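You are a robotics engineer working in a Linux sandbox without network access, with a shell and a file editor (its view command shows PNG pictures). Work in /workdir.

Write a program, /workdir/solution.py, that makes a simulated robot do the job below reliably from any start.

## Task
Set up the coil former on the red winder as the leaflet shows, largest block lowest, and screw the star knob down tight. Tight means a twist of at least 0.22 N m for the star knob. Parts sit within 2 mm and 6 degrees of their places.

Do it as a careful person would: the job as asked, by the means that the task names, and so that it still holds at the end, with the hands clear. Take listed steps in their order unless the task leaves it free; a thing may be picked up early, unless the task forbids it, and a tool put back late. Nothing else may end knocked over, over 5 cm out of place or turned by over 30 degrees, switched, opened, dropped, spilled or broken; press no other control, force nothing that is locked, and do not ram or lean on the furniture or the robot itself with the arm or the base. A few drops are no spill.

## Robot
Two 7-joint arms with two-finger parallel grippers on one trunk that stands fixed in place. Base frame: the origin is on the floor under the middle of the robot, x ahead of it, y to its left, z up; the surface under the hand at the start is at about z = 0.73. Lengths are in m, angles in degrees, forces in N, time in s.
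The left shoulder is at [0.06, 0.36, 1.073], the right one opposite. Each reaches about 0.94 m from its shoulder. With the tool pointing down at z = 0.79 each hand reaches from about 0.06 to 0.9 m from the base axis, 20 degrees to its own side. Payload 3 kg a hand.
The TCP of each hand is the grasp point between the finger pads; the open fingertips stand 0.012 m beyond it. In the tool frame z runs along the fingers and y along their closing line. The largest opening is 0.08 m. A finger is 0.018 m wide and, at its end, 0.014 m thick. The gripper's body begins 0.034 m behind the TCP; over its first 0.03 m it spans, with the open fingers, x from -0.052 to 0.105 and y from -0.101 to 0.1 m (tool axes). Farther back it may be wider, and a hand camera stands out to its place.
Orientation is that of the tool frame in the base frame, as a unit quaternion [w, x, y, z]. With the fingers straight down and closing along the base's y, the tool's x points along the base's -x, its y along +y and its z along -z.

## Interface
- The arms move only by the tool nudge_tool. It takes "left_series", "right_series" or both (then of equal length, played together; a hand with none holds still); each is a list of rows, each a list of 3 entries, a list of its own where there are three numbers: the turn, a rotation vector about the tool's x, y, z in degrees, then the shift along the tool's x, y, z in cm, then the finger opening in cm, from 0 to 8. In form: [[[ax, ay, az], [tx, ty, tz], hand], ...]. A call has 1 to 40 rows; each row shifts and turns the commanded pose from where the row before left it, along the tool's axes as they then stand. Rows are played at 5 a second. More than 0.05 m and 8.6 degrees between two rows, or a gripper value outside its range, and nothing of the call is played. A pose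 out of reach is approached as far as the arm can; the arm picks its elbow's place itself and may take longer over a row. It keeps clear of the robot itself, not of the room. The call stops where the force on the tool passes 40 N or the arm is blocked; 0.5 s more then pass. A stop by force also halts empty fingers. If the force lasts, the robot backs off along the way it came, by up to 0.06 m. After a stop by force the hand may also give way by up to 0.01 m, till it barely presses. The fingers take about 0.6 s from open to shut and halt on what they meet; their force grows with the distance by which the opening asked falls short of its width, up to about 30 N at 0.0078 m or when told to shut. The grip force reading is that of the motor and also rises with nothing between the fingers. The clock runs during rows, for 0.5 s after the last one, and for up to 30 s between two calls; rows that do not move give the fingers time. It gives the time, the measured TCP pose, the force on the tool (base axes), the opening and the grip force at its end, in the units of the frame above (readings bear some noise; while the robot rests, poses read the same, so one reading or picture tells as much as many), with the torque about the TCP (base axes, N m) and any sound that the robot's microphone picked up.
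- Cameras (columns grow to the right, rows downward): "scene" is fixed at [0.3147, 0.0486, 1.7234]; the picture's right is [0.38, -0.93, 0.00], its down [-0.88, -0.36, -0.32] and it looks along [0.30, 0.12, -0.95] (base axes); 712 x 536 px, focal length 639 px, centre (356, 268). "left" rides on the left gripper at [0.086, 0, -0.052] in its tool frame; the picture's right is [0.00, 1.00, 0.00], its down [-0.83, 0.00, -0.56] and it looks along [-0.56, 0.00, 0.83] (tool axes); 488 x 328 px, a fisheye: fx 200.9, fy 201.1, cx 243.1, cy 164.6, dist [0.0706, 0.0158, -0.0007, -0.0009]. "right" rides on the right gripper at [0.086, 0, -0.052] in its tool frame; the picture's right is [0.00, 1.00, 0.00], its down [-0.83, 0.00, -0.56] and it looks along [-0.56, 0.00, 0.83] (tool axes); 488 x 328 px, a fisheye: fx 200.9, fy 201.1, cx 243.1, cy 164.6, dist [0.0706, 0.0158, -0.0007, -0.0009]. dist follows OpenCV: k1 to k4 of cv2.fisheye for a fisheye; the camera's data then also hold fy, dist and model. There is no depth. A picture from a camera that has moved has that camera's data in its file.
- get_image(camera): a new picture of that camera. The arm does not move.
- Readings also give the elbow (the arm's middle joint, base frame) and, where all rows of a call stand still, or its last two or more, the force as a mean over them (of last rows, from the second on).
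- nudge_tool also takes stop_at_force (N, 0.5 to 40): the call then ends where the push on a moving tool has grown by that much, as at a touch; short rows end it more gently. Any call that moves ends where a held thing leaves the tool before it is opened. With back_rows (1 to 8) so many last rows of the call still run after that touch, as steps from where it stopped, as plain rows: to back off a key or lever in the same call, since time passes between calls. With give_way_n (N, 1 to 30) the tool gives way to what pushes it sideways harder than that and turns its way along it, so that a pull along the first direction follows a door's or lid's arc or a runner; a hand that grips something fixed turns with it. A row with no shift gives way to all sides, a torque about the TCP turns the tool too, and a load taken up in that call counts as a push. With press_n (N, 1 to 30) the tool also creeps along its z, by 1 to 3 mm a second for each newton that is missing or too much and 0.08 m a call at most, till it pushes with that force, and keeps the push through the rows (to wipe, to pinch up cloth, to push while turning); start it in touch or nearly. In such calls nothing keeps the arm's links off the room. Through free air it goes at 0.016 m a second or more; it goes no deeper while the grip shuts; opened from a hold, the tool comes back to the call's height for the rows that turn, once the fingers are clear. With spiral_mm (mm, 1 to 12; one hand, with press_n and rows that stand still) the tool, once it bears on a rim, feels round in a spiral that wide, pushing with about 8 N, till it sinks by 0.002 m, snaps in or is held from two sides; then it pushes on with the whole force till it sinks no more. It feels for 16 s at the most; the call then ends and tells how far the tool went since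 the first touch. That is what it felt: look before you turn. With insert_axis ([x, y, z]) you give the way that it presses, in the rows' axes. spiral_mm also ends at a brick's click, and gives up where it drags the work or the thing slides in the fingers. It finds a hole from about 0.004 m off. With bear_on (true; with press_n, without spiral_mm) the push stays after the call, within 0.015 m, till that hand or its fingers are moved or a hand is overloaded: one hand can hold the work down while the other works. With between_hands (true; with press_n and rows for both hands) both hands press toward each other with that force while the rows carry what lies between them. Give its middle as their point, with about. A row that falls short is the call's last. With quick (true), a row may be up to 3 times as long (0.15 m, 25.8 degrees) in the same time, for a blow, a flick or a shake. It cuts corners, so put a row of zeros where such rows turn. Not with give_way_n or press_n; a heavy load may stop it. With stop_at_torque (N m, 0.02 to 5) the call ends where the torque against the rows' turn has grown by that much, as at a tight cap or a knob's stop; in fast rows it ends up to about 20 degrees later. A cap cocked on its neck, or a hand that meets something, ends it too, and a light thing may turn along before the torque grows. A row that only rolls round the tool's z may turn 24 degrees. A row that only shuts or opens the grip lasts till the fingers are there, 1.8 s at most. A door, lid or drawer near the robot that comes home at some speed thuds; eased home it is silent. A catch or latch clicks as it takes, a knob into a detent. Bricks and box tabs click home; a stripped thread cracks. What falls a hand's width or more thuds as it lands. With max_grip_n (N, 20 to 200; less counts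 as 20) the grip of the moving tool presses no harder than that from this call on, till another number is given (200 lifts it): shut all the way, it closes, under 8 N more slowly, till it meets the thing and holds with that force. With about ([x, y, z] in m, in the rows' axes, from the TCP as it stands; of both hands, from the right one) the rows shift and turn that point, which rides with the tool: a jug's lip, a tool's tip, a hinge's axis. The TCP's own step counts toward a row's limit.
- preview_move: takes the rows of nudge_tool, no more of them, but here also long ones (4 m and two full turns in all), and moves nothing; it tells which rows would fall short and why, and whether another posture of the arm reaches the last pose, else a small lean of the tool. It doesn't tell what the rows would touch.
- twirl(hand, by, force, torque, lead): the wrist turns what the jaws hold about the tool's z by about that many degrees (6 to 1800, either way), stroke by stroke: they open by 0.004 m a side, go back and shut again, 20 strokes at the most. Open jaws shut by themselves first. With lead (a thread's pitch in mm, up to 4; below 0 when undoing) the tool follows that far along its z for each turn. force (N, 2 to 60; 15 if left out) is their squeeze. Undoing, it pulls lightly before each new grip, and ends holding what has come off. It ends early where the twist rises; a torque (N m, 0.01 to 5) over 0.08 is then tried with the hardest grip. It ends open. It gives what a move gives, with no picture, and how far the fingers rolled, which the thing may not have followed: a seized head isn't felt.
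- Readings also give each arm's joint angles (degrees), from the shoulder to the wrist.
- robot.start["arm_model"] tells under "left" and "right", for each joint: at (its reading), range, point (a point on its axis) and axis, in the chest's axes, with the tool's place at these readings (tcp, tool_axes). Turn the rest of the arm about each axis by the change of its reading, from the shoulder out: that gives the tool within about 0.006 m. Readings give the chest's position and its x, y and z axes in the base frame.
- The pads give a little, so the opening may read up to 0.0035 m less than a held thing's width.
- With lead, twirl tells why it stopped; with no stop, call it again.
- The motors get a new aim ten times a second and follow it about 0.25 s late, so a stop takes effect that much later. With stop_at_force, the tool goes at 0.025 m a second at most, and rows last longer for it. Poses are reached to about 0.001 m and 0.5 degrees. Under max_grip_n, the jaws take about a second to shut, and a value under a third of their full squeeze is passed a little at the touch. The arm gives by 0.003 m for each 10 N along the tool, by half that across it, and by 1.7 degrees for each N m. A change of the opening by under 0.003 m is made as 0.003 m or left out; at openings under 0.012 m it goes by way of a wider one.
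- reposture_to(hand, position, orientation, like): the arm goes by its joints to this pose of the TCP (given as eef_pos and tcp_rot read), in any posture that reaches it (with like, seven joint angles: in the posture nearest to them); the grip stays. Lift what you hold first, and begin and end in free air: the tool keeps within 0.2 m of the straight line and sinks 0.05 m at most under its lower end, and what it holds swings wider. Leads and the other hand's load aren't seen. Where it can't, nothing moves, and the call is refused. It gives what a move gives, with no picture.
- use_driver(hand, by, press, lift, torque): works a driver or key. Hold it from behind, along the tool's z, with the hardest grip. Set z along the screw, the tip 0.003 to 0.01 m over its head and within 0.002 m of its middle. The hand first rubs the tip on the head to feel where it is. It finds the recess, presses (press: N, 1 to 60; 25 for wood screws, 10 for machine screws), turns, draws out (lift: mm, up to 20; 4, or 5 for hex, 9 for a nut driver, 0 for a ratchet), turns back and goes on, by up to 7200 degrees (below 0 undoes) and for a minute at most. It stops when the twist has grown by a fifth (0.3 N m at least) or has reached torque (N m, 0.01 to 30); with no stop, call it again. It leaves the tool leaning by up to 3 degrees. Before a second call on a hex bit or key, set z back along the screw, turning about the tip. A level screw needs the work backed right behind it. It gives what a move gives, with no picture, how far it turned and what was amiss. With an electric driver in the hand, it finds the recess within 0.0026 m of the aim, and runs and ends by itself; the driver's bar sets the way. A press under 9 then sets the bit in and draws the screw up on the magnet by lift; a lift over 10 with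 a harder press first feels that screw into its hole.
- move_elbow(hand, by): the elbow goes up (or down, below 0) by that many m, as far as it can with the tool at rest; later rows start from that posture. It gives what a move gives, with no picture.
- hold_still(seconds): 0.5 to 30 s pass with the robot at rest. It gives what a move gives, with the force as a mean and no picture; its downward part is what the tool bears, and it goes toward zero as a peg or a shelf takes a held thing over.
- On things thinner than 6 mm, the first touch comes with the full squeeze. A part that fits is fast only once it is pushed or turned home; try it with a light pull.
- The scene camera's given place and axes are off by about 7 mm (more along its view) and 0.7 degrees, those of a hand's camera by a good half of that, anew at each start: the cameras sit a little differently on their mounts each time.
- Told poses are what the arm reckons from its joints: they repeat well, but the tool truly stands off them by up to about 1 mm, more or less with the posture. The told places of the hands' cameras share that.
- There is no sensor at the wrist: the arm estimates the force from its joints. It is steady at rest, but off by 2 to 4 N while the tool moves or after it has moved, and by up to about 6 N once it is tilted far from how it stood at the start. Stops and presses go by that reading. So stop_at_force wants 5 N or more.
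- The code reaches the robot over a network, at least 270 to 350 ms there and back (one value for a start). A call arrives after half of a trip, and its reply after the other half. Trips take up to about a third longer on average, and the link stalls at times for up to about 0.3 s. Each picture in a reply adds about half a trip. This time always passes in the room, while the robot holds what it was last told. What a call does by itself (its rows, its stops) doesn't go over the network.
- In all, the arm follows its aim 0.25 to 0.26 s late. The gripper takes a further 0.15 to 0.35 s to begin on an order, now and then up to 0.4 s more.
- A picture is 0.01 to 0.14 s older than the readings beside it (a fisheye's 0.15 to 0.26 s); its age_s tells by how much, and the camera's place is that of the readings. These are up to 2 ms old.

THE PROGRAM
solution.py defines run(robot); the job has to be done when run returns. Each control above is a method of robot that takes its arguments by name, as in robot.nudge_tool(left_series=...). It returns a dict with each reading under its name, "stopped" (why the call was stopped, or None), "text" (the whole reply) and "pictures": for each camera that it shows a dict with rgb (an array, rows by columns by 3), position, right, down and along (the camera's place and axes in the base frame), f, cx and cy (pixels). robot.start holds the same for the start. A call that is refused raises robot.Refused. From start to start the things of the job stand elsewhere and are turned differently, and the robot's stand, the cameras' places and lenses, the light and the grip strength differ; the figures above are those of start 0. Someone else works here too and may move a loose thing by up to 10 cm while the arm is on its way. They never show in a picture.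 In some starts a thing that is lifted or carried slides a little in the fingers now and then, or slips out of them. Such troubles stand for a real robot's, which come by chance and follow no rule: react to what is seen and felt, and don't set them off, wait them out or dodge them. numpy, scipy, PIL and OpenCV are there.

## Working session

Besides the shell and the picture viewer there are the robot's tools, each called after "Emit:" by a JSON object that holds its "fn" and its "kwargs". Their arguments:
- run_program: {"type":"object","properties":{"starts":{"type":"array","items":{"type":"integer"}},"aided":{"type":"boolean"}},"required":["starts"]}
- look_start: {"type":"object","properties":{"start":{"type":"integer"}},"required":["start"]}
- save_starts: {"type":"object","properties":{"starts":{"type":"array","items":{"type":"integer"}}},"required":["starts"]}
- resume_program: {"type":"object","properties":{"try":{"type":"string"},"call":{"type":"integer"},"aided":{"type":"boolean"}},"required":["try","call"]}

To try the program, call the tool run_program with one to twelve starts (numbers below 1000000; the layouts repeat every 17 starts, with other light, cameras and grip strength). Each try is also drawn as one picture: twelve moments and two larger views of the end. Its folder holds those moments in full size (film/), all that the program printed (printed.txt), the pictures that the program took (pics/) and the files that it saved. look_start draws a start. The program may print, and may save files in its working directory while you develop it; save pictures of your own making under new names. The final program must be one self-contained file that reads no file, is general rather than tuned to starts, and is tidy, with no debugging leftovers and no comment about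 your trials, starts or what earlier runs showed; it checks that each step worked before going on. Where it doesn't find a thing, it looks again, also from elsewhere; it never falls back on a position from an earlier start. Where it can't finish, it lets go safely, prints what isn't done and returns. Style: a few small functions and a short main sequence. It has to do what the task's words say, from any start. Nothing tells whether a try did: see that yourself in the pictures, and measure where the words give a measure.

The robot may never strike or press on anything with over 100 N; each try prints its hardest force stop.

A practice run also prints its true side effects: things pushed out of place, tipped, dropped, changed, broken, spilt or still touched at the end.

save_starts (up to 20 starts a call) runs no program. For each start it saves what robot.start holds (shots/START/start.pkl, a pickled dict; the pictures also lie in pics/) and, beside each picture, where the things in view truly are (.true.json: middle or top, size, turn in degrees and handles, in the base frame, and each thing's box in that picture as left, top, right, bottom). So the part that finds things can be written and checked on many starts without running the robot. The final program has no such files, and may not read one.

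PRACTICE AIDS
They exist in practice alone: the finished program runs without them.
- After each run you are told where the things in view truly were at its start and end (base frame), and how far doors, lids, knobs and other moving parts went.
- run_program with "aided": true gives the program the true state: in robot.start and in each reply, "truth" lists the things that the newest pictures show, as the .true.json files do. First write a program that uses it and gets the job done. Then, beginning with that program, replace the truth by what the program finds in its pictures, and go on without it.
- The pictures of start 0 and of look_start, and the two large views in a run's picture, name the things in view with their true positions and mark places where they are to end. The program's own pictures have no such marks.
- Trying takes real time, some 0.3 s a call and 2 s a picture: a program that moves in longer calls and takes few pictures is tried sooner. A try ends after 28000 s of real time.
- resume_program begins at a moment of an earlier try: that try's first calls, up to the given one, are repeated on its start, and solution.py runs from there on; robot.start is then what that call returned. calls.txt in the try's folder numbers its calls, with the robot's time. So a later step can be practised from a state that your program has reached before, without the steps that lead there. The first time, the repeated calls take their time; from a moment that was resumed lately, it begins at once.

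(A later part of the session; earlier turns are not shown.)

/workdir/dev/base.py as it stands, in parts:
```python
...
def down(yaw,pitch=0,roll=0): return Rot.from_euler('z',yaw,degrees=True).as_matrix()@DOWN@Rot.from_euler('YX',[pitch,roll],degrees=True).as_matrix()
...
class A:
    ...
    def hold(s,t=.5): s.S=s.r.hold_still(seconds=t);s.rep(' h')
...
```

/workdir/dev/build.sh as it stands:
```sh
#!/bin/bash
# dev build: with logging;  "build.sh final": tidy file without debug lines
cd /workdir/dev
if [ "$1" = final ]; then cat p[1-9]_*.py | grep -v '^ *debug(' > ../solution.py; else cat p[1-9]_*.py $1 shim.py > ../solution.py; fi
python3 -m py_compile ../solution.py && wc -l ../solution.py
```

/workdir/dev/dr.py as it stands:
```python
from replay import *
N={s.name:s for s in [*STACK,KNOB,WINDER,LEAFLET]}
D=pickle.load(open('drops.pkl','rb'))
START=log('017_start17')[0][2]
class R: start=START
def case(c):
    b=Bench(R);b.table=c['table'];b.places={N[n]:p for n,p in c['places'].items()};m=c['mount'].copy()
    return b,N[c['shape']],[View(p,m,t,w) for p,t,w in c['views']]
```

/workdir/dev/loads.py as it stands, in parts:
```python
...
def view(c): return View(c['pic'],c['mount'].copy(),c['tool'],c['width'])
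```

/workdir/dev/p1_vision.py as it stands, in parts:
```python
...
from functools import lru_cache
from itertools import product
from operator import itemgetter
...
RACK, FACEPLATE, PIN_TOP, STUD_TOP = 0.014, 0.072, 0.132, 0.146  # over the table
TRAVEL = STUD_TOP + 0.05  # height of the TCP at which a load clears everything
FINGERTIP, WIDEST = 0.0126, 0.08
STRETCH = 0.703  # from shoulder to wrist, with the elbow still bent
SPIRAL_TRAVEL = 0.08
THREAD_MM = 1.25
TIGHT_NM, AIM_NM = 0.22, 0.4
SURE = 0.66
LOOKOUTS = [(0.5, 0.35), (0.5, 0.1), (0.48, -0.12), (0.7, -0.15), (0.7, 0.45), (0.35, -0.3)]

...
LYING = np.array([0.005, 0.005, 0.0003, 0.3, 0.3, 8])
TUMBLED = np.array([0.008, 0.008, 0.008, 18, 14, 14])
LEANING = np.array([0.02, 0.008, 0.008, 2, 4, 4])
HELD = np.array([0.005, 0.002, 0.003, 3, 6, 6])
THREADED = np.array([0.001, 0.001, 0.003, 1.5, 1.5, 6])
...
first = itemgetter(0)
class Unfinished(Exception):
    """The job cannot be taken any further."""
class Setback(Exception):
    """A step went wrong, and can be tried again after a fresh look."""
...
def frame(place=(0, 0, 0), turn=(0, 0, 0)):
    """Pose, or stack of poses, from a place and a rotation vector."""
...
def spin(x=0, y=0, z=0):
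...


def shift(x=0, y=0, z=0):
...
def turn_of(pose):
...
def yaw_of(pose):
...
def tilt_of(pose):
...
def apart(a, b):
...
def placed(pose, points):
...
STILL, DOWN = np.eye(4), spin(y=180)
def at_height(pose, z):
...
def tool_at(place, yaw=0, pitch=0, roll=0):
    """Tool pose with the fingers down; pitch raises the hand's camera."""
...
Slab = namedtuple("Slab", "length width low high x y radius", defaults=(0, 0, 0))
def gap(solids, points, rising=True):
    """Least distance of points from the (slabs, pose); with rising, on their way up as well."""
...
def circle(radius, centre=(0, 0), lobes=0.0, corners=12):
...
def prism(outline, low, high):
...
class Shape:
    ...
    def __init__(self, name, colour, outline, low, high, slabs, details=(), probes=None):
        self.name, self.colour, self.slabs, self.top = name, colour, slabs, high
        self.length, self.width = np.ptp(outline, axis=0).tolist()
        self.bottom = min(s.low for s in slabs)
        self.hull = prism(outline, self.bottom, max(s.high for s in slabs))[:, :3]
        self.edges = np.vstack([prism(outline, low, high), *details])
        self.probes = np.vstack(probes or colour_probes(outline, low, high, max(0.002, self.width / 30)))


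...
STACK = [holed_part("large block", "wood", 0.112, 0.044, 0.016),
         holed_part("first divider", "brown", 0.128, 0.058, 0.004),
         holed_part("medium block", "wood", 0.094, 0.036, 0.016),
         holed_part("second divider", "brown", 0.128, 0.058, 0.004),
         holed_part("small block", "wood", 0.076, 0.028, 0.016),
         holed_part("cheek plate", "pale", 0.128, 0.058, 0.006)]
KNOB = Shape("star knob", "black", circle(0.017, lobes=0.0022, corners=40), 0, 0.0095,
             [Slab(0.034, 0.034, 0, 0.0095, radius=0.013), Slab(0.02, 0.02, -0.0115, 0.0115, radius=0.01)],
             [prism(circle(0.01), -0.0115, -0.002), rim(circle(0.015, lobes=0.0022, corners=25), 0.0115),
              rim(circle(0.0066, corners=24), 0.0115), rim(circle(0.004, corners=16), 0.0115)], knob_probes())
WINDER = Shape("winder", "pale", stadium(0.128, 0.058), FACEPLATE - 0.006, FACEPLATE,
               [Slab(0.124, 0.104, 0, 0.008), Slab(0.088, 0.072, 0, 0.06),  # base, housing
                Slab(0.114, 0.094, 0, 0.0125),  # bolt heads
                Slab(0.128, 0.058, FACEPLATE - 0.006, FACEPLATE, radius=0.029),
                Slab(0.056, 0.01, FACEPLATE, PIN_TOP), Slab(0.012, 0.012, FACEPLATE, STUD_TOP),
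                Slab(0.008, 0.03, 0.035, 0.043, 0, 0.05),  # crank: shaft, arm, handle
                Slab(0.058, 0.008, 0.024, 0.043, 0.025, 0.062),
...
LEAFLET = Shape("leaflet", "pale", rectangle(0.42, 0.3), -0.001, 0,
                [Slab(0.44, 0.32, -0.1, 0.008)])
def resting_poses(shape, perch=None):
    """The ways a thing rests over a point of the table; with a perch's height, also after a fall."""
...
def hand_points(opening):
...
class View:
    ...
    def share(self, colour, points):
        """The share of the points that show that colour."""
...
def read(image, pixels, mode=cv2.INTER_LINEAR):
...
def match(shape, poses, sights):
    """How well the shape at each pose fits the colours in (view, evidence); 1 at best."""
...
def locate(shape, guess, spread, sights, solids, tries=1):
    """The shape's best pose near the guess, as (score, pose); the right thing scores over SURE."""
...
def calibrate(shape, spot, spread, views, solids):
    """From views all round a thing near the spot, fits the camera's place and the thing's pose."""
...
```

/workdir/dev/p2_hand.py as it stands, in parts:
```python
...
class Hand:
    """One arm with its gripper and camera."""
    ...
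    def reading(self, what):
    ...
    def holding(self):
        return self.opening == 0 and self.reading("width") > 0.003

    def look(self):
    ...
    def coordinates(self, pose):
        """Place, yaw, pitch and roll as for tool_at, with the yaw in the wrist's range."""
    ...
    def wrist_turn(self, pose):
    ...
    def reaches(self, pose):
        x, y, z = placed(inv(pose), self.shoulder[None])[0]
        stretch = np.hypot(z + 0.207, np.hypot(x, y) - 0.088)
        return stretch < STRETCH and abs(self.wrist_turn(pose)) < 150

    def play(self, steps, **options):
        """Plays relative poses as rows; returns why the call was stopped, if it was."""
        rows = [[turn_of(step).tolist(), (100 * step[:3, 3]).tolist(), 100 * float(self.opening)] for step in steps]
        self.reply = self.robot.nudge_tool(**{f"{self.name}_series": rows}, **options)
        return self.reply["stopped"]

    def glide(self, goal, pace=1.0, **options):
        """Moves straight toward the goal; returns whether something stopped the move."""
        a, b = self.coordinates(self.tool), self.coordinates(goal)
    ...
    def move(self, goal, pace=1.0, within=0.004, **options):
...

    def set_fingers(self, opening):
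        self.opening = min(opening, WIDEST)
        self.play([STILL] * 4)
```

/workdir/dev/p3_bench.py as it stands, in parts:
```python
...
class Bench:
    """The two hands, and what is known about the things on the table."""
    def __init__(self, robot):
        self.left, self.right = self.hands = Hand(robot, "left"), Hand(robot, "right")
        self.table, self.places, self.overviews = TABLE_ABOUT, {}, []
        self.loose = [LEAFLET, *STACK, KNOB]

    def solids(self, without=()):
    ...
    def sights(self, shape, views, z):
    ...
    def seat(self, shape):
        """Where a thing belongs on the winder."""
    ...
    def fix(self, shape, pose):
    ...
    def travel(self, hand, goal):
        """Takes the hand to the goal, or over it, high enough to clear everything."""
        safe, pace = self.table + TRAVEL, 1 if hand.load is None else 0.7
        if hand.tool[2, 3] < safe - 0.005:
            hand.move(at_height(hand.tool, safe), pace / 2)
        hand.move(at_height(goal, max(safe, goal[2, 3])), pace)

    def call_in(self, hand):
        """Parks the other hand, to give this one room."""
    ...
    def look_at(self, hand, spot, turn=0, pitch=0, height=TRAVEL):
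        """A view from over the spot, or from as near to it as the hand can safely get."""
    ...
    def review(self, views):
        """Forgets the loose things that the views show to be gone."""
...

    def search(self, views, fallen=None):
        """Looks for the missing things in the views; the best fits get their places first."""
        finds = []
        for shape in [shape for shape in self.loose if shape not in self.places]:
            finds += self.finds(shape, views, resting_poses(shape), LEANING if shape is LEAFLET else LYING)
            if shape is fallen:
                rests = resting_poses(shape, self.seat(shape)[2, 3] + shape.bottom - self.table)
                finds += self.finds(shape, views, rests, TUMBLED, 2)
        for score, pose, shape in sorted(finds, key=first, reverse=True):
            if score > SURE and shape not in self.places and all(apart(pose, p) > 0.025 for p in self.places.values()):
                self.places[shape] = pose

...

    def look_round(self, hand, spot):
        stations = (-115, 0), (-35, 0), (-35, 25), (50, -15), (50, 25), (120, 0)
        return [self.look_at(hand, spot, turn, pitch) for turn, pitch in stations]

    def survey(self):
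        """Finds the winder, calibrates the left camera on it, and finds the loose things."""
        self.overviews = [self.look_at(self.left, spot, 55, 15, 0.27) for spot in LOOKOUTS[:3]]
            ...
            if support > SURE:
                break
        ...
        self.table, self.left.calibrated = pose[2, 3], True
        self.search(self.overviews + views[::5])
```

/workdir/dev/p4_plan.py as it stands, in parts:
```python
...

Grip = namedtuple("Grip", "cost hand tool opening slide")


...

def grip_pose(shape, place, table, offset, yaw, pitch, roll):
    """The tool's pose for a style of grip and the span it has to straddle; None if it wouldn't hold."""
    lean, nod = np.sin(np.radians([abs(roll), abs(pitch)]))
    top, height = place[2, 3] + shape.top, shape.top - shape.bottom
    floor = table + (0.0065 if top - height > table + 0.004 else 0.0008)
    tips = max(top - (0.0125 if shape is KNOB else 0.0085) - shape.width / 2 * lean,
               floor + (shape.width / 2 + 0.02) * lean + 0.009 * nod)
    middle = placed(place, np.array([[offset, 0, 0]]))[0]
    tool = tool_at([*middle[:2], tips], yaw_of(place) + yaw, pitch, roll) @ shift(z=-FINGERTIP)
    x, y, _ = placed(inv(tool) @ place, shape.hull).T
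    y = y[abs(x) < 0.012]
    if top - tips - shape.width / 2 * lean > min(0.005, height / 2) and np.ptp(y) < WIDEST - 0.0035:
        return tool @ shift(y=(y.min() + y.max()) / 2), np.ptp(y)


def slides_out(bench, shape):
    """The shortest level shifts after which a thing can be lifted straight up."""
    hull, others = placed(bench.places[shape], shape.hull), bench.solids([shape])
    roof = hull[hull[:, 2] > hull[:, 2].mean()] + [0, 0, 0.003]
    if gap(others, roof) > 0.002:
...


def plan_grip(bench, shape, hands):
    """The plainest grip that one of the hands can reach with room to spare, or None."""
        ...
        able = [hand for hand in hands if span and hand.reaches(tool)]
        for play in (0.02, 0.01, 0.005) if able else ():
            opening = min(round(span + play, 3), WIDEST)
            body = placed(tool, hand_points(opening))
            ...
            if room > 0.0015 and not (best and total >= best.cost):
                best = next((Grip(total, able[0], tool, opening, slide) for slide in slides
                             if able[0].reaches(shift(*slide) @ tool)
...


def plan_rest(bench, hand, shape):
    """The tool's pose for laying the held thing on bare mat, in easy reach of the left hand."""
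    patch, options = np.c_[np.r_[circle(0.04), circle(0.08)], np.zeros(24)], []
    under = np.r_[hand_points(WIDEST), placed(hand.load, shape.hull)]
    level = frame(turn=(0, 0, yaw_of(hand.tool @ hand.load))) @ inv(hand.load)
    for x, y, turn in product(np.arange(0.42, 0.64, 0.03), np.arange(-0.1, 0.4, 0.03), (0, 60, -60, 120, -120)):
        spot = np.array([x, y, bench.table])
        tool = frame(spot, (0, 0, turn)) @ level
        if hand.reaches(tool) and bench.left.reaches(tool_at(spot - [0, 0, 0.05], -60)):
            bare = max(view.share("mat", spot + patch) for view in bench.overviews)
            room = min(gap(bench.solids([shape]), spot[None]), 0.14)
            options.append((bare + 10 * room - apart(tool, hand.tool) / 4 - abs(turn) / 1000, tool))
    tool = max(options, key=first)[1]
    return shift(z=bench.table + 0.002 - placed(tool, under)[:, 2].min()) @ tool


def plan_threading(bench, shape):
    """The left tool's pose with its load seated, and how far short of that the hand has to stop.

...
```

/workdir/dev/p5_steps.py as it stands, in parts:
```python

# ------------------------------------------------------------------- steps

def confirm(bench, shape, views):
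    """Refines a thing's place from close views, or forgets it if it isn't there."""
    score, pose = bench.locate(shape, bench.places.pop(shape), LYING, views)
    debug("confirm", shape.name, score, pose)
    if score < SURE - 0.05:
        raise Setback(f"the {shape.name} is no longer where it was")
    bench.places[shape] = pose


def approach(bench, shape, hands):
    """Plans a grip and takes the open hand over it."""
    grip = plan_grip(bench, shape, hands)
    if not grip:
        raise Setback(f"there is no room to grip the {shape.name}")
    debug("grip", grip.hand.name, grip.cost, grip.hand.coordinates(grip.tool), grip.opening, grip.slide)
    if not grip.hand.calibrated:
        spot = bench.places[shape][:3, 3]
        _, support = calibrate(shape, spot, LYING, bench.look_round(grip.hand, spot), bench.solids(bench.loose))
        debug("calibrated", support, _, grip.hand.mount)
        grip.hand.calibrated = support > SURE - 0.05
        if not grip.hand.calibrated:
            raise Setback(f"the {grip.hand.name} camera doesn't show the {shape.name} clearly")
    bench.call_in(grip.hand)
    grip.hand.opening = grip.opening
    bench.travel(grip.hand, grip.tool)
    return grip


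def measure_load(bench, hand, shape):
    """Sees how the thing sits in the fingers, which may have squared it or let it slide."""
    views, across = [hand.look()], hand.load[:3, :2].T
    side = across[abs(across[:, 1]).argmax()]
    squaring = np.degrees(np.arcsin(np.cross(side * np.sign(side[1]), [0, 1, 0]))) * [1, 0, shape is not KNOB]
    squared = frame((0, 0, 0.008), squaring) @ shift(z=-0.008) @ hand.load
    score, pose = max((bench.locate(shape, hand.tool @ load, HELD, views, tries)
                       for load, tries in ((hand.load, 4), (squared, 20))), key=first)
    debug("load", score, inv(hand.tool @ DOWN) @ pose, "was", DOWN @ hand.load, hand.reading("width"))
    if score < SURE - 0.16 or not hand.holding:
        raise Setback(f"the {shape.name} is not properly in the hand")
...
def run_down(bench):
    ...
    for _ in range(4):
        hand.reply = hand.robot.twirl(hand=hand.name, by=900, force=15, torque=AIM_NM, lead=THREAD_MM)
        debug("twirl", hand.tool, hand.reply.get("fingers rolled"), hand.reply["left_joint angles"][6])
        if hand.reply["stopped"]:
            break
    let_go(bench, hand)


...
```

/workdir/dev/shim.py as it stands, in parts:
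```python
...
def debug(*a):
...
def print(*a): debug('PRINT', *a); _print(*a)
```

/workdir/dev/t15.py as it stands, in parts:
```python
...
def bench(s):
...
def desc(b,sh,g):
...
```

Emit:
{"fn": "resume_program", "kwargs": {"try": "016_start44", "call": 183}}

```text
start 44: the program ran to its end; ended at 678 s after 56 calls; force stops 0; side effects: none; picture: runs/018_start44/film.png
truly, at the start (base frame, m): large former block middle [0.607, -0.15, 0.738], turned 144.0 degrees; divider plate middle [0.695, 0.414, 0.746], turned -96.0 degrees; medium former block middle [0.771, -0.015, 0.738], turned 68.0 degrees; divider plate middle [0.778, 0.416, 0.746], turned -92.0 degrees; small former block middle [0.726, 0.085, 0.738], turned -142.0 degrees; cheek plate middle [0.865, 0.405, 0.747], turned -92.0 degrees; star knob middle [0.665, -0.043, 0.741], turned -73.0 degrees
truly, at the end (base frame, m): large former block middle [0.73, 0.22, 0.81], turned 90.0 degrees; divider plate middle [0.73, 0.22, 0.84], turned -90.0 degrees; medium former block middle [0.73, 0.22, 0.83], turned 90.0 degrees; divider plate middle [0.73, 0.22, 0.82], turned -90.0 degrees; small former block middle [0.73, 0.22, 0.85], turned -91.0 degrees; cheek plate middle [0.73, 0.22, 0.861], turned -90.0 degrees; star knob middle [0.73, 0.22, 0.875], turned -136.0 degrees; leaflet middle [1.055, 0.194, 0.863], turned -94.0 degrees
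0 yaw -61.5 0.035 0.0353 before -0.07 [0.2, 0.39] after 0.14 => 0.25
1 yaw -62.3 0.035 0.0353 before -0.09 [0.42, 0.38] after -0.08 => 0.46
2 yaw -61.5 0.035 0.0353 before 0.04 [0.22] after -0.14 => 0.36
3 yaw -62.3 0.035 0.0353 before -0.09 [0.26, 0.45] after 0.01 => 0.44
4 yaw -63.5 0.035 0.0353 before 0.13 [0.42, 0.35] after -0.09 => 0.44
5 yaw -62.4 0.035 0.0353 before -0.03 [0.43] after 0.02 => 0.41
6 yaw -63.3 0.035 0.0353 before -0.25 [0.21, 0.17] after -0.04 => 0.21
7 yaw -64.1 0.035 0.0353 before -0.23 [0.3, 0.47] after 0.01 => 0.46
8 yaw -65.5 0.035 0.0353 before -0.05 [0.22, 0.07] after -0.08 => 0.15
9 yaw -64.2 0.035 0.0353 before 0.06 [0.45] after -0.14 => 0.59
10 yaw -65.5 0.035 0.0353 before -0.29 [0.19, 0.13] after -0.05 => 0.18
11 yaw -64.2 0.035 0.0353 before 0.22 [0.56] after -0.04 => 0.60
calls 56 real 155 cpu 1
```

Emit:
{"fn": "resume_program", "kwargs": {"try": "016_start49", "call": 222}}

```text
start 49: the program ran to its end; ended at 818 s after 61 calls; force stops 0; side effects: none; picture: runs/019_start49/film.png
truly, at the start (base frame, m): large former block middle [0.599, 0.049, 0.738], turned -83.0 degrees; divider plate middle [0.594, 0.365, 0.746], turned -89.0 degrees; medium former block middle [0.452, 0.19, 0.738], turned -11.0 degrees; divider plate middle [0.691, 0.363, 0.746], turned -92.0 degrees; small former block middle [0.812, -0.099, 0.738], turned 178.0 degrees; cheek plate middle [0.775, 0.367, 0.747], turned -93.0 degrees; star knob middle [0.701, -0.022, 0.741], turned 0.0 degrees
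truly, at the end (base frame, m): large former block middle [0.63, 0.17, 0.81], turned -90.0 degrees; divider plate middle [0.63, 0.17, 0.84], turned -90.0 degrees; medium former block middle [0.63, 0.17, 0.83], turned -90.0 degrees; divider plate middle [0.63, 0.17, 0.82], turned -90.0 degrees; small former block middle [0.63, 0.17, 0.85], turned 89.0 degrees; cheek plate middle [0.63, 0.17, 0.861], turned -91.0 degrees; star knob middle [0.63, 0.17, 0.875], turned -82.0 degrees; leaflet middle [0.943, 0.187, 0.863], turned -94.0 degrees
0 yaw -71.6 0.0349 0.035 before 0.04 [0.26, 0.53, 0.32, 0.64, 0.58] after 0.09 => 0.49
1 yaw -77.9 0.0349 0.0352 before 0.46 [0.63, 0.61, 0.81, 0.86] after 0.18 => 0.68
2 yaw -79.5 0.0349 0.0352 before 0.26 [0.62, 0.75] after 0.11 => 0.64
3 yaw -80.1 0.0349 0.0352 before 0.31 [0.9, 0.65] after -0.02 => 0.67
4 yaw -79.4 0.0349 0.035 before 0.03 [0.92] after 0.1 => 0.82
5 yaw -80.0 0.035 0.035 before 0.24 [0.91] after 0.03 => 0.88
6 yaw -83.5 0.035 0.0354 before 0.41 [0.72, 0.77] after -0.01 => 0.78
7 yaw -82.0 0.035 0.035 before 0.16 [0.99] after 0.13 => 0.86
8 yaw -85.7 0.035 0.0355 before 0.45 [0.75, 0.7] after 0.06 => 0.64
9 yaw -83.9 0.0352 0.0352 before 0.18 [0.85] after 0.02 => 0.83
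10 yaw -89.4 0.0354 0.0358 before 0.15 [0.59, 0.56, 0.6] after -0.05 => 0.65
11 yaw -88.2 0.0355 0.0355 before 0.14 [0.84] after 0.0 => 0.84
calls 61 real 169 cpu 1
```

```bash
cd /workdir/dev; python3 - <<'E'
def edit(f,*pairs):
    s=open(f).read()
    for a,b in pairs:
        if isinstance(a,tuple): a=s[s.index(a[0]):s.index(a[1]) if a[1] else None]
        assert s.count(a)==1,(f,a)
        s=s.replace(a,b)
    open(f,'w').write(s)
open('ed.py','w').write('''def edit(f,*pairs):
    s=open(f).read()
    for a,b in pairs:
        if isinstance(a,tuple): a=s[s.index(a[0]):s.index(a[1]) if a[1] else None]
        assert s.count(a)==1,(f,a)
        s=s.replace(a,b)
    open(f,'w').write(s)
''')
edit('p1_vision.py',("SURE = 0.66\n","SURE = 0.64  # the least score of a shape that fits the right thing\nOVERTURNED = 42  # a tilt from which a thing has to be set upright first\n"),
("        self.hull = prism(outline, self.bottom, max(s.high for s in slabs))[:, :3]\n        self.edges = np.vstack([prism(outline, low, high), *details])\n","        self.edges = np.vstack([prism(outline, low, high), *details])\n        self.hull = self.edges[:, :3]\n"),
("                Slab(0.056, 0.01, FACEPLATE, PIN_TOP), Slab(0.012, 0.012, FACEPLATE, STUD_TOP),\n","                Slab(0.056, 0.01, FACEPLATE, PIN_TOP), Slab(0.012, 0.012, FACEPLATE, STUD_TOP),\n"))
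edit('p2_hand.py',('return self.opening == 0 and self.reading("width") > 0.003','return self.load is not None and self.reading("width") > 0.01'),
("        return stretch < STRETCH and abs(self.wrist_turn(pose)) < 150\n","""        outward = (pose[:3, 3] - self.shoulder)[:2]  # pointing far that way brings the wrist down
        return stretch < STRETCH and abs(self.wrist_turn(pose)) < 150 and pose[:2, 2] @ outward < 0.6 * norm(outward)
"""),
('''        return self.reply["stopped"]
''','''        if "left the tool" in (self.reply["stopped"] or ""):
            self.load = None
        return self.reply["stopped"]
'''))
edit('p3_bench.py',("        self.loose = [LEAFLET, *STACK, KNOB]\n","        self.loose, self.last_seen, self.failed_grips = [LEAFLET, *STACK, KNOB], {}, []\n"),
("""        safe, pace = self.table + TRAVEL, 1 if hand.load is None else 0.7
""","""        safe, pace = self.table + TRAVEL, 1
        if hand.holding:
            safe, pace = safe + 0.06 * max(norm((pose @ hand.load)[:2, 2]) for pose in (hand.tool, goal)), 0.7
"""),
(("    def search(","    def look_round("),'''    def is_free(self, pose):
        """Whether a thing's middle could be at that place."""
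        return pose[2, 3] > self.table - 0.001 and gap(self.solids(), pose[None, :3, 3], rising=False) > 0

    def search(self, views, shapes):
        """Looks for those of the things that are missing; the best fits get their places first."""
        finds = [find for shape in shapes if shape not in self.places
                 for find in self.finds(shape, views, resting_poses(shape), LEANING if shape is LEAFLET else LYING)]
        for score, pose, shape in sorted(finds, key=first, reverse=True):
            if score > SURE and shape not in self.places and all(apart(pose, p) > 0.025 for p in self.places.values()):
                self.places[shape] = pose

    def likeliest(self, shape, views):
        """The best (score, pose) for a thing that may have fallen and lie any way up."""
        perch = self.seat(shape)[2, 3] + shape.bottom - self.table
        finds = [(score + 0.05, pose) for score, pose, _ in self.finds(shape, views, resting_poses(shape), LYING)]
        for score, pose, _ in self.finds(shape, views, resting_poses(shape, perch), TUMBLED, 2):
            finds.append((score, pose @ DOWN if tilt_of(pose) > 90 and shape is not KNOB else pose))
        return max((find for find in finds if self.is_free(find[1]) or self.on_stud(find[1])),
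                   key=first, default=(0, STILL))

    def on_stud(self, pose):
        return norm((pose - self.places[WINDER])[:2, 3]) < 0.004 and pose[2, 3] > self.table + FACEPLATE

    def views_of(self, spot):
        views = [self.look_at(self.left, spot, turn, height=TRAVEL + 0.02) for turn in (-105, 10, 120)]
        self.review(views)
        return views

    def find(self, shape):
        """Looks where the thing was last seen, and then all over the table, until it is found."""
        winder, best = self.places[WINDER][:3, 3], (0, None)
        for n, spot in enumerate([self.last_seen.get(shape, winder), winder, *LOOKOUTS]):
            if shape not in self.places or LEAFLET not in self.places:
                views = self.views_of(spot)
                self.search(views, [other for other in self.loose if other is not shape])
            if shape not in self.places:
                score, pose = self.likeliest(shape, views)
                if score > SURE - 0.06 and norm(pose[:2, 3] - spot[:2]) > 0.1:
                    score, pose = self.likeliest(shape, self.views_of(pose[:3, 3]))
                debug("likeliest", shape.name, score, pose)
                best = max(best, (score, pose), key=first)
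                if best[0] > SURE + max(0.1 - 0.05 * n, -0.02):
                    self.places[shape] = best[1]
        if shape not in self.places:
            raise Unfinished(f"the {shape.name} is nowhere to be seen")

'''),("self.search(self.overviews + views[::5])","self.search(self.overviews + views[::5], self.loose)"))
edit('p4_plan.py',
('Grip = namedtuple("Grip", "cost hand tool opening slide")\n','''Grip = namedtuple("Grip", "cost hand tool span opening slide")
LEANS = np.array([tool_at((0, 0, 0), 0, pitch, roll) for pitch in range(-24, 57) for roll in range(-40, 41, 2)])


def righting(load):
    """The tool's lean that holds the load most nearly upright, just over the table."""
    return LEANS[(LEANS[:, 2] @ load[:, 2] - LEANS[:, 2, 1] ** 2 / 5).argmax()]
'''),
(("def grip_pose(","def slides_out("),'''def grip_pose(shape, place, table, offset, yaw, pitch, roll):
    """The tool's pose for a style of grip and the span it has to straddle; None if it wouldn't hold."""
    face = place @ shift(offset, 0, shape.top)
    if tilt_of(place) > OVERTURNED:
        middle = place @ (shift(z=0.005) if shape is KNOB else shift(offset))
        heading = np.degrees(np.arctan2(place[1, 2], place[0, 2]))
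        face = frame(middle[:3, 3], (0, 0, heading + 90)) @ shift(z=0 if shape is KNOB else shape.width / 2 - 0.003)
    depth = (0.0115 if shape is KNOB else 0.0085) + shape.width / 2 * np.sin(np.radians(abs(roll)))
    tool = face @ tool_at([0, 0, -depth], yaw, pitch, roll) @ shift(z=-FINGERTIP)
    x, y, _ = placed(inv(tool) @ place, shape.hull).T
    y = y[abs(x) < 0.012]
    tool = tool @ shift(y=(y.min() + y.max()) / 2)
    floor = table + (0.0065 if placed(place, shape.hull)[:, 2].min() > table + 0.005 else 0.0008)
    lift = max(floor - placed(tool, hand_points(round(np.ptp(y) + 0.012, 3)))[:, 2].min(), 0)
    if lift < (0.0115 if shape is KNOB else 0.0085 - min(0.005, shape.top - 0.0005)) and np.ptp(y) < WIDEST - 0.0035:
        return shift(z=lift) @ tool, np.ptp(y)


'''),
("""        for play in (0.02, 0.01, 0.005) if able else ():
""","""        if not able or tilt_of(tool @ DOWN) > OVERTURNED:
            continue
        load = inv(tool) @ place
        cost += max(tilt_of(righting(load) @ load) - 15, 0) / 5
        cost += sum(3 for bad in bench.failed_grips if apart(bad, tool) < 0.012 and abs(bad[:, 1] @ tool[:, 1]) > 0.96)
        for play in (0.02, 0.01, 0.005):
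"""),("Grip(total, able[0], tool, opening, slide)","Grip(total, able[0], tool, span, opening, slide)"),
(("def plan_rest(","def plan_threading("),'''def plan_rest(bench, hand, shape):
    """The tool's pose for laying the held thing on bare mat, in easy reach of the left hand."""
    patch, options = np.c_[np.r_[circle(0.04), circle(0.08)], np.zeros(24)], []
    under, lean = np.r_[hand_points(WIDEST), placed(hand.load, shape.hull)], righting(hand.load)
    lean = shift(z=0.002 - placed(lean, under)[:, 2].min()) @ lean
    for x, y in product(np.arange(0.42, 0.64, 0.03), np.arange(-0.1, 0.5, 0.03)):
        spot = np.array([x, y, bench.table])
        bare = max(view.share("mat", spot + patch) for view in bench.overviews)
        room = min(gap(bench.solids([shape]), spot[None]), 0.14)
        for turn in range(-150, 181, 30):
            tool = frame(spot, (0, 0, hand.coordinates(hand.tool)[3] + turn)) @ lean
            if hand.reaches(tool) and bench.left.reaches(tool_at(spot - [0, 0, 0.05], -60)):
                clear = min(gap(bench.solids([shape]), placed(tool, under)), 0.04)
                options.append((bare + 10 * room + 30 * clear - apart(tool, hand.tool) / 4 - abs(turn) / 1000, tool))
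    return max(options, key=first)[1]


'''))
E
cat > t32.py <<'E'
from dr import *
from t15 import desc
out={}
for i in eval(sys.argv[1]):
    c=D[i];b,sh,V=case(c);t=time.process_time()
    b.search(V,[LEAFLET]);s,p=b.likeliest(sh,V);ok=apart(p,c['true'])<.02;t1=time.process_time()
    b.places[sh]=p;g=plan_grip(b,sh,b.hands) if ok else None
    if ok: out[i]={k.name:q for k,q in b.places.items()}
    b.places[sh]=c['true'];fr=b.is_free;b.is_free=lambda q:apart(q,c['true'])>.04 and fr(q);s2,p2=b.likeliest(sh,V)
    print(i,sh.name[:6],f'{s:.2f} d{apart(p,c["true"])*1000:.0f} t{tilt_of(p):.0f}',desc(b,sh,g) if ok else '',f'| false {s2:.2f}',p2[:3,3] if s2>.6 else '',flush=True)
pickle.dump(out,open(sys.argv[2],'wb'))
E
(python3 t32.py 'range(0,18)' fa.pkl > a.txt & python3 t32.py 'range(18,36)' fb.pkl > b.txt; wait); cat a.txt b.txt
```

```text
0 large  0.97 d3 t0 l c1.3 off-13 sk0 p8 r0 o64 room12 sl[0. 0.] | false 0.59 
1 medium 0.88 d3 t0 NONE | false 0.64 [0.72 0.41 0.75]
2 small  0.85 d2 t0 l c4.2 off1 sk90 p-0 r-0 o80 room11 sl[0. 0.] | false 0.64 [0.72 0.39 0.75]
3 star k 0.75 d2 t52 l c5.8 off-2 sk-11 p16 r-0 o42 room2 sl[0. 0.] | false 0.59 
4 first  0.84 d2 t0 l c5.5 off13 sk-7 p24 r-4 o80 room3 sl[0. 0.] | false 0.57 
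5 second 0.51 d671 t69  | false 0.51 
6 medium 0.92 d1 t0 l c1.6 off10 sk-0 p-0 r-4 o57 room9 sl[0. 0.] | false 0.54 
7 small  0.94 d1 t0 l c0.1 off-0 sk-0 p-0 r0 o48 room98 sl[0. 0.] | false 0.58 
8 first  0.91 d1 t0 NONE | false 0.49 
9 cheek  0.85 d2 t0 l c0.0 off-1 sk1 p0 r-0 o78 room53 sl[0. 0.] | false 0.66 [0.89 0.11 0.75]
10 large  0.97 d2 t0 l c0.6 off-1 sk-7 p-0 r-0 o67 room14 sl[0. 0.] | false 0.54 
11 medium 0.66 d3 t76 l c4.2 off-1 sk1 p-0 r0 o45 room47 sl[0. 0.] | false 0.56 
12 small  0.95 d2 t0 r c2.0 off-1 sk0 p-0 r0 o48 room121 sl[0. 0.] | false 0.58 
13 star k 0.85 d1 t177 l c17.8 off0 sk85 p-24 r-0 o57 room18 sl[0. 0.] | false 0.59 
14 second 0.84 d1 t2 l c3.6 off-34 sk7 p-1 r-2 o79 room6 sl[0. 0.] | false 0.52 
15 cheek  1.00 d2 t0 l c0.1 off0 sk-0 p-0 r-0 o78 room14 sl[0. 0.] | false 0.68 [0.92 0.22 0.76]
16 large  0.96 d2 t0 l c4.3 off-22 sk25 p8 r0 o75 room12 sl[4. 4.] | false 0.52 
17 medium 0.75 d7 t2 l c0.0 off3 sk-3 p2 r-1 o56 room90 sl[0. 0.] | false 0.51 
18 star k 0.85 d1 t0 l c2.6 off-1 sk-73 p0 r-0 o45 room3 sl[0. 0.] | false 0.48 
19 first  0.87 d2 t0 NONE | false 0.55 
20 second 0.87 d1 t3 l c2.2 off-1 sk14 p2 r1 o80 room5 sl[0. 0.] | false 0.46 
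21 cheek  0.94 d1 t0 l c6.5 off-34 sk-25 p-8 r-0 o80 room3 sl[7. 7.] | false 0.80 [0.85 0.12 0.75]
22 large  0.82 d5 t88 l c6.6 off0 sk0 p-0 r-0 o38 room31 sl[0. 0.] | false 0.60 [ 0.55 -0.54  0.74]
23 medium 0.59 d359 t56  | false 0.59 
24 small  0.94 d1 t0 l c0.1 off1 sk0 p0 r0 o48 room18 sl[0. 0.] | false 0.57 
25 star k 0.77 d1 t178 l c20.3 off0 sk21 p-8 r-4 o57 room8 sl[0. 0.] | false 0.51 
26 first  0.89 d1 t20 l c1.5 off-4 sk7 p20 r-1 o80 room9 sl[ 10. -17.] | false 0.49 
27 second 0.87 d2 t0 l c0.2 off-0 sk-0 p0 r-0 o78 room10 sl[ 5. -9.] | false 0.66 [0.71 0.03 0.75]
28 cheek  0.90 d2 t9 l c0.1 off1 sk-0 p-9 r3 o78 room15 sl[-30.  52.] | false 0.65 [ 0.85 -0.05  0.74]
29 large  0.89 d1 t32 l c2.5 off22 sk-0 p0 r-28 o65 room12 sl[0. 0.] | false 0.55 
30 medium 0.77 d7 t2 l c0.1 off-5 sk-1 p2 r-1 o56 room66 sl[0. 0.] | false 0.55 
31 small  0.57 d233 t25  | false 0.57 
32 first  0.88 d2 t0 l c5.6 off33 sk-25 p0 r-0 o80 room5 sl[0. 0.] | false 0.54 
33 second 0.83 d6 t0 l c2.9 off36 sk6 p0 r-0 o79 room8 sl[-4. -4.] | false 0.75 [0.56 0.22 0.73]
34 cheek  0.96 d2 t0 l c0.1 off-1 sk0 p-0 r0 o78 room24 sl[0. 0.] | false 0.50 
35 star k 0.66 d0 t89 l c1.5 off4 sk34 p-16 r-0 o56 room43 sl[0. 0.] | false 0.54 
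```

```bash
cd /workdir/dev; python3 - <<'E'
from ed import edit
edit('p3_bench.py',(("    def is_free(","    def search("),'''    def on_stud(self, pose):
        return norm((pose - self.places[WINDER])[:2, 3]) < 0.004 and pose[2, 3] > self.table + FACEPLATE

    def has_room(self, shape, pose):
        hull = placed(pose, shape.hull)
        return min(hull[:, 2].min() - self.table, gap(self.solids([shape]), hull, rising=False)) > -0.006

'''),(("    def on_stud(self, pose):\n        return norm((pose - self.places[WINDER])[:2, 3]) < 0.004 and pose[2, 3] > self.table + FACEPLATE\n\n    def views_of","    def views_of("),"@@") if 0 else ("    def on_stud(self, pose):\n        return norm((pose - self.places[WINDER])[:2, 3]) < 0.004 and pose[2, 3] > self.table + FACEPLATE\n\n    def views_of","    def views_of"),
("""        return max((find for find in finds if self.is_free(find[1]) or self.on_stud(find[1])),
                   key=first, default=(0, STILL))
""","""        return max((find for find in finds if self.has_room(shape, find[1])), key=first, default=(0, STILL))
"""),
("""        return min(hull[:, 2].min() - self.table, gap(self.solids([shape]), hull, rising=False)) > -0.006
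""","""        return (min(hull[:, 2].min() - self.table, gap(others, hull, rising=False)) > -0.0065
                and gap(others, placed(pose, np.array([[0, 0.012, 0], [0, -0.012, 0]])), rising=False) > 0)
"""),("        hull = placed(pose, shape.hull)\n","""        \"\"\"Whether the thing could lie there without being inside the table or something else.\"\"\"
        hull, others = placed(pose, shape.hull), self.solids([shape])
"""))
edit('p4_plan.py',(("def slides_out(","def plan_grip("),'''def free_runs(bench, shape):
    """For each level direction, the shifts that a thing can make before it runs into another."""
    hull, others = placed(bench.places[shape], shape.hull), bench.solids([shape])
    tight = min(gap(others, hull, rising=False), 0.002) - 0.0005
    return [list(takewhile(lambda slide: gap(others, hull + slide, rising=False) > tight,
                           np.outer(np.arange(0, 0.09, 0.005), [*direction, 0])))
            for direction in circle(1, corners=24)]


def slides_out(bench, shape):
    """The shortest level shifts after which a thing can be lifted straight up."""
    hull, others = placed(bench.places[shape], shape.hull), bench.solids([shape])
    roof = hull + [0, 0, 0.01]
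    if gap(others, roof) > 0.002:
        return [np.zeros(3)]
    runs = [[slide for slide in run if gap(others, roof + slide) > 0.005] for run in free_runs(bench, shape)]
    return sorted((run[0] for run in runs if run), key=norm)


'''),
("def plan_rest(",'''def plan_drag(bench, shape):
    """For a thing too hemmed in to grip: a hand, its pose with shut fingertips on it, and the way out."""
    place, others, options = bench.places[shape], bench.solids([shape]), []
    hull, end = placed(place, shape.hull), (shape.length - shape.width) / 2
    ways = sorted(((gap(others, hull + run[-1]) + norm(run[-1]) / 4, run[-1]) for run in free_runs(bench, shape)),
                  key=first)[-6:]
    for hand, offset, yaw, pitch in product(bench.hands, (0, end, -end), range(0, 360, 30), (0, 16, -16, 32)):
        tool = tool_at([*(place @ shift(offset))[:2, 3], hull[:, 2].max()], yaw, pitch) @ shift(z=-FINGERTIP)
        for gain, way in ways:
            if hand.reaches(tool) and hand.reaches(shift(*way) @ tool):
                room = min(gap(others, placed(tool, hand_points(0)) + way * part) for part in (0, 0.5, 1))
                merit = gain + 3 * min(room, 0.01) - abs(offset) / 4 - abs(pitch) / 4000 + hand.side / 200
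                options += [(merit, hand, tool, way)] * int(room > 0.002)
    if not options:
        raise Setback(f"there is no room to get at the {shape.name}")
    return max(options, key=first)[1:]


def plan_rest('''))
edit('p1_vision.py',("from itertools import product","from itertools import product, takewhile"))
edit('p2_hand.py',("    def set_fingers(",'''    def press(self, steps, **options):
        """Plays relative poses while bearing lightly down."""
        self.play(steps, press_n=8, insert_axis=(-self.tool[2, :3]).tolist(), **options)

    def set_fingers('''))
open('p5_steps.py','w').write('''

# ------------------------------------------------------------------- steps

def confirm(bench, shape, views):
    """Refines a thing's place from close views."""
    score, pose = bench.locate(shape, bench.places[shape], LYING, views)
    debug("confirm", shape.name, score, pose)
    if score < SURE - 0.15 * (tilt_of(pose) > 5):
        raise Setback(f"the {shape.name} is no longer where it was")
    if tilt_of(pose) < OVERTURNED:
        bench.places[shape] = pose
    bench.review(views)


def calibrate_on(bench, hand, shape):
    spot = bench.places[shape][:3, 3]
    _, support = calibrate(shape, spot, LYING, bench.look_round(hand, spot), bench.solids(bench.loose))
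    debug("calibrated", support, _, hand.mount)
    hand.calibrated = support > SURE
    if not hand.calibrated:
        hand.mount[:] = STILL


def drag_clear(bench, shape):
    hand, tool, way = plan_drag(bench, shape)
    debug("drag", hand.name, hand.coordinates(tool), way)
    bench.call_in(hand)
    hand.opening = 0
    bench.travel(hand, tool)
    hand.move(shift(z=0.03) @ tool, 0.5)
    hand.glide(tool, stop_at_force=6)
    hand.press([STILL] * 5 + [frame(way @ tool[:3, :3] / 20)] * 20)
    bench.travel(hand, hand.tool)


def approach(bench, shape, hands):
    """Plans a grip and takes the open hand over it."""
    if shape not in bench.places:
        raise Setback(f"the {shape.name} has been moved")
    bench.last_seen[shape] = bench.places[shape][:3, 3]
    grip = plan_grip(bench, shape, hands)
    if not grip:
        drag_clear(bench, shape)
        raise Setback(f"there was no room to grip the {shape.name}")
    debug("grip", grip.hand.name, grip.cost, grip.hand.coordinates(grip.tool), grip.opening, grip.slide)
    if not grip.hand.calibrated:
        calibrate_on(bench, grip.hand, shape)
    bench.call_in(grip.hand)
    grip.hand.opening = grip.opening
    bench.travel(grip.hand, grip.tool)
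    return grip


def measure_load(bench, hand, shape):
    """Sees how the thing sits in the fingers, which may have squared it or let it slide."""
    views, across = [hand.look()], hand.load[:3, :2].T
    side = across[abs(across[:, 1]).argmax()]
    squaring = np.degrees(np.arcsin(np.cross(side * np.sign(side[1]), [0, 1, 0]))) * [1, 0, shape is not KNOB]
    squared = frame((0, 0, 0.008), squaring) @ shift(z=-0.008) @ hand.load
    score, pose = max((bench.locate(shape, hand.tool @ load, HELD, views, tries)
                       for load, tries in ((hand.load, 4), (squared, 20))), key=first)
    debug("load", score, inv(hand.tool @ DOWN) @ pose, "was", DOWN @ hand.load, hand.reading("width"))
    if score < SURE - 0.12 or not hand.holding:
        raise Setback(f"the {shape.name} is not properly in the hand")
    hand.load = inv(hand.tool) @ pose


def pick_up(bench, shape):
    """Grips the thing and lifts it; returns whether the left hand has it the right way up."""
    hand = approach(bench, shape, bench.hands).hand
    confirm(bench, shape, [hand.look()])
    grip = approach(bench, shape, [hand])
    hand.move(shift(z=0.03) @ grip.tool, 0.6, within=0.0015)
    bench.review([hand.look()])
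    if shape not in bench.places:
        raise Setback(f"the {shape.name} has been moved")
    bench.tried_grips.append(grip.tool)
    if hand.glide(grip.tool, stop_at_force=8) and apart(hand.tool, grip.tool) > 0.005:
        raise Setback(f"the fingers met something on their way to the {shape.name}")
    hand.set_fingers(0)
    if not 0.01 < hand.reading("width") < grip.span + 0.004:
        raise Setback(f"the fingers missed the {shape.name}")
    hand.load = inv(hand.tool) @ bench.places.pop(shape)
    if grip.slide.any():
        hand.move(frame(grip.slide + [0, 0, 0.001]) @ hand.tool, stop_at_force=12)
    hand.move(shift(z=0.04) @ hand.tool, 0.25)
    bench.tried_grips.clear()
    bench.travel(hand, hand.tool)
    if tilt_of(hand.tool @ hand.load) > OVERTURNED:
        return False
    measure_load(bench, hand, shape)
    return hand is bench.left


def let_go(bench, hand, by=0.02):
    """Opens the fingers and draws the hand straight up."""
    hand.load = None
    hand.set_fingers(hand.reading("width") + by)
    bench.travel(hand, hand.tool)


def lay_down(bench, hand, shape):
    """Lays the held thing on a clear part of the mat, as upright as the hand can."""
    tool = plan_rest(bench, hand, shape)
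    debug("rest", hand.coordinates(tool), tool @ hand.load)
    bench.travel(hand, tool)
    hand.move(shift(z=0.03) @ tool, 0.5)
    hand.glide(tool, stop_at_force=8)
    if hand.holding and tilt_of(pose := hand.tool @ hand.load) < 30:
        bench.places[shape] = frame([*pose[:2, 3], bench.table - shape.bottom], (0, 0, yaw_of(pose)))
    let_go(bench, hand, WIDEST)


def free_hands(bench, shape):
    for hand in bench.hands:
        if hand.opening == 0:
            for _ in range(3):
                with suppress(Setback):
                    if hand.holding:
                        lay_down(bench, hand, shape)
            with suppress(Setback):
                if hand.opening == 0:
                    let_go(bench, hand)
            bench.last_seen[shape] = hand.tool[:3, 3]


def thread(bench, shape):
    """Feels the held thing onto the stud and pins; returns whether it went on."""
    hand, seat = bench.left, bench.seat(shape)
    entry = bench.table + STUD_TOP - (seat[2, 3] + shape.bottom)
    for turn, spiral in ((0, 2), (1.2, 3), (-1.2, 4)):
        plan = hand.holding and plan_threading(bench, shape)
        if plan:
            bench.travel(hand, plan[0])
            measure_load(bench, hand, shape)
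            plan = plan_threading(bench, shape)
        if not plan:
            break
        tool, short = seat @ spin(z=turn) @ inv(seat) @ plan[0], plan[1]
        hand.move(shift(z=max(entry + 0.005, short and short + SPIRAL_TRAVEL)) @ tool, 0.3, within=0.001)
        hand.press([STILL] * 5, spiral_mm=spiral)
        sunk = entry - (hand.tool - tool)[2, 3]
        debug("threaded", sunk * 1000, "short", short * 1000, "entry", entry * 1000, inv(tool) @ hand.tool, hand.reply.get('the left tool went since the first touch'))
        if sunk > 0.002 + (0 if shape is KNOB else STUD_TOP - PIN_TOP):
            return True
    return False


def put_on(bench, shape):
    """Brings a thing onto the stud; returns False if it has to be gripped anew for that."""
    bench.find(shape)
    place = bench.places[shape]
    if (bench.on_stud(place) and tilt_of(place) < 10) or (pick_up(bench, shape) and thread(bench, shape)):
        bench.fix(shape, bench.seat(shape))
    return shape not in bench.loose


def is_seated(bench, shape):
    """Looks whether a thing lies in its seat; one that isn't on the stud counts as loose again."""
    seat = bench.seat(shape)
    views = [bench.look_at(bench.left, seat[:3, 3], turn, 10) for turn in (-35, 55)]
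    bench.loose.append(shape)
    bench.last_seen[shape] = bench.places.pop(shape)[:3, 3]
    turns = range(0, 72, 6) if shape is KNOB else [0]
    guesses = np.array([seat @ frame((0, 0, z), (0, 0, turn)) for z in np.arange(0, 0.07, 0.001) for turn in turns])
    guess = guesses[match(shape, guesses, bench.sights(shape, views, seat[2, 3])).argmax()]
    score, pose = bench.locate(shape, guess, THREADED, views)
    debug("seat", shape.name, score, inv(seat) @ pose)
    if score > SURE - 0.06:
        bench.fix(shape, pose)
    return shape not in bench.loose and apart(pose, seat) < 0.002


def tamp(bench, shape):
    """Presses lightly with the fingertips on both ends of a part that hangs on the pins."""
    hand, seat = bench.left, bench.seat(shape)
    hand.opening = 0.014
    for end in (0.032, -0.032):
        tool = seat @ shift(end, 0, shape.top + FINGERTIP) @ DOWN
        bench.travel(hand, tool)
        hand.glide(tool, 0.05, stop_at_force=6)


def stack(bench, shape):
    """Puts a part on the winder; returns whether it lies on the one before."""
    if shape not in bench.loose:
        tamp(bench, shape)
    elif put_on(bench, shape):
        let_go(bench, bench.left)
    return shape not in bench.loose and is_seated(bench, shape)


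def reach_knob(bench):
    """Takes the open fingers round the knob on the stud."""
    hand = bench.left
    grips = [grip_pose(KNOB, bench.places[KNOB], bench.table, 0, yaw, 0, 0) for yaw in range(18, 360, 36)]
    tool, span = min(grips, key=lambda grip: abs(hand.wrist_turn(grip[0])))
    tool = tool_at(tool[:3, 3], yaw_of(tool @ DOWN))
    hand.opening = span + 0.02
    bench.travel(hand, tool)
    hand.move(tool, stop_at_force=8)


def run_down(bench):
    """Spins the knob down its thread until the twist rises."""
    hand = bench.left
    for _ in range(4):
        hand.reply = hand.robot.twirl(hand=hand.name, by=900, force=15, torque=AIM_NM, lead=THREAD_MM)
        debug("twirl", hand.tool, hand.reply.get("fingers rolled"), hand.reply["left_joint angles"][6])
        if hand.reply["stopped"]:
            break
    let_go(bench, hand)


def feel_twist(hand):
    """Turns the knob on a little with the hardest grip; returns the twist that ends on letting go."""
    hand.set_fingers(0)
    hand.play([spin(z=1)] * 3)
    twist = hand.reading("moment")[2]
    debug("snug", twist, hand.reading("width"), hand.reading("gripper_force"))
    hand.set_fingers(KNOB.width + 0.015)
    twist -= hand.reading("moment")[2]
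    hand.play([spin(z=-2), STILL])
    return twist


def screw_tight(bench, knob):
    """Screws the knob down; returns whether it is felt to be tight and seen to sit."""
    if knob in bench.loose and not put_on(bench, knob):
        return False
    if not bench.left.holding:
        reach_knob(bench)
    run_down(bench)
    if not is_seated(bench, knob):
        return False
    reach_knob(bench)
    twist = np.mean([feel_twist(bench.left) for _ in range(6)][2:])
    print(f"The star knob takes a twist of {twist:.2f} N m.")
    return is_seated(bench, knob) and twist > TIGHT_NM + 0.08


def persist(bench, step, shape):
    """Repeats a step until it has worked, freeing the hands in between."""
    for _ in range(12):
        try:
            if step(bench, shape):
                return
        except Setback as setback:
            print(f"Trying again: {setback}.")
            if shape in bench.loose:
                bench.places.pop(shape, None)
        free_hands(bench, shape)
    raise Unfinished(f"the {shape.name} could not be {'screwed tight' if shape is KNOB else 'seated'}")


def run(robot):
    bench, shape = Bench(robot), STACK[0]
    try:
        bench.survey()
        for shape in (*STACK, KNOB):
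            persist(bench, screw_tight if shape is KNOB else stack, shape)
    except (Unfinished, Setback) as trouble:
        missing = [thing.name for thing in (*STACK, KNOB) if thing in bench.loose]
        print(f"Not done: {trouble}. Not on the winder: {', '.join(missing) or 'nothing'}.")
        free_hands(bench, shape)
    with suppress(Setback):
        bench.call_in(None)
''')
edit('p2_hand.py',('''        self.reply = self.robot.nudge_tool(**{f"{self.name}_series": rows}, **options)
        if "left the tool" in (self.reply["stopped"] or ""):
            self.load = None
        return self.reply["stopped"]
''','''        return self.order(self.robot.nudge_tool, **{f"{self.name}_series": rows}, **options)
'''),('''    def play(self, steps, **options):
        """Plays relative poses as rows; returns why the call was stopped, if it was."""
''','''    def order(self, control, **arguments):
        """Calls one of the robot's controls; returns why the call was stopped, if it was."""
        try:
            self.reply = control(**arguments)
        except self.robot.Refused as refusal:
            raise Setback(refusal) from None
        if "left the tool" in (self.reply["stopped"] or ""):
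            self.load = None
        return self.reply["stopped"]

    def play(self, steps, **options):
        """Plays relative poses as rows."""
'''))
edit('p5_steps.py',('''        hand.reply = hand.robot.twirl(hand=hand.name, by=900, force=15, torque=AIM_NM, lead=THREAD_MM)
        debug("twirl", hand.tool, hand.reply.get("fingers rolled"), hand.reply["left_joint angles"][6])
        if hand.reply["stopped"]:
            break
''','''        if hand.order(hand.robot.twirl, hand=hand.name, by=900, force=15, torque=AIM_NM, lead=THREAD_MM):
            break
    debug("twirl", _, hand.tool, hand.reply.get("fingers rolled"))
'''))
edit('p3_bench.py',('''        hand.move(at_height(goal, max(safe, goal[2, 3])), pace)
''','''        goal = at_height(goal, max(safe, goal[2, 3]))
        if apart(hand.tool, goal) > 0.003 or norm(turn_of(inv(hand.tool) @ goal)) > 1:
            hand.move(goal, pace)
'''))
E
cat > drops.py <<'E'


# ---- recovery test: opens the fingers at a random moment of the carry
_rng = np.random.default_rng(); _left = {}
_glide = Hand.glide
_persist = persist
_cur = [None]
def persist(bench, step, shape):
    _cur[0] = shape; _left[shape] = _rng.uniform(0.03, 0.42) if _rng.random() < (1 if shape is KNOB else .6) else 99
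    _persist(bench, step, shape)
def _g(self, goal, pace=1.0, **options):
    d = apart(self.tool, goal); s = _cur[0]
    if self.holding and not options:
        over = norm(goal[:2, 3] - self.tool[:2, 3]) < .01 and goal[2, 3] < self.tool[2, 3] - .01 and goal[2, 3] > .87
        if _left[s] < d or (over and _left[s] < .1):
            a, b = self.coordinates(self.tool), self.coordinates(goal); c = a + (b - a) * (_left[s] / d % 1); _left[s] = 99
            _glide(self, tool_at(c[:3], *c[3:]), pace)
            self.set_fingers(self.reading("width") + .008); self.set_fingers(0); self.load = None
            print("DROP", s.name, c[:3].round(2))
            self.reply = dict(self.reply, stopped="test drop"); return True
        _left[s] -= d
    return _glide(self, goal, pace, **options)
Hand.glide = _g
E
python3 t15.py | grep -v " c[0-3]\.[0-9] "; ./build.sh drops.py
```

```text
1414
1 large block l c6.7 off-11 sk35 p8 r-0 o80 room2 sl[0. 0.] 4.1
1 small block l c7.3 off-0 sk-90 p-24 r0 o80 room4 sl[0. 0.] 7.2
2 medium block r c4.8 off19 sk7 p-16 r0 o59 room8 sl[-14. -54.] 2.1
3 medium block l c4.2 off0 sk-14 p-24 r0 o54 room6 sl[0. 0.] 0.4
6 large block r c5.9 off34 sk14 p-0 r0 o67 room7 sl[25.  0.] 4.0
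8 cheek plate l c5.0 off12 sk-25 p32 r0 o80 room27 sl[0. 0.] 0.4
1170 ../solution.py
```

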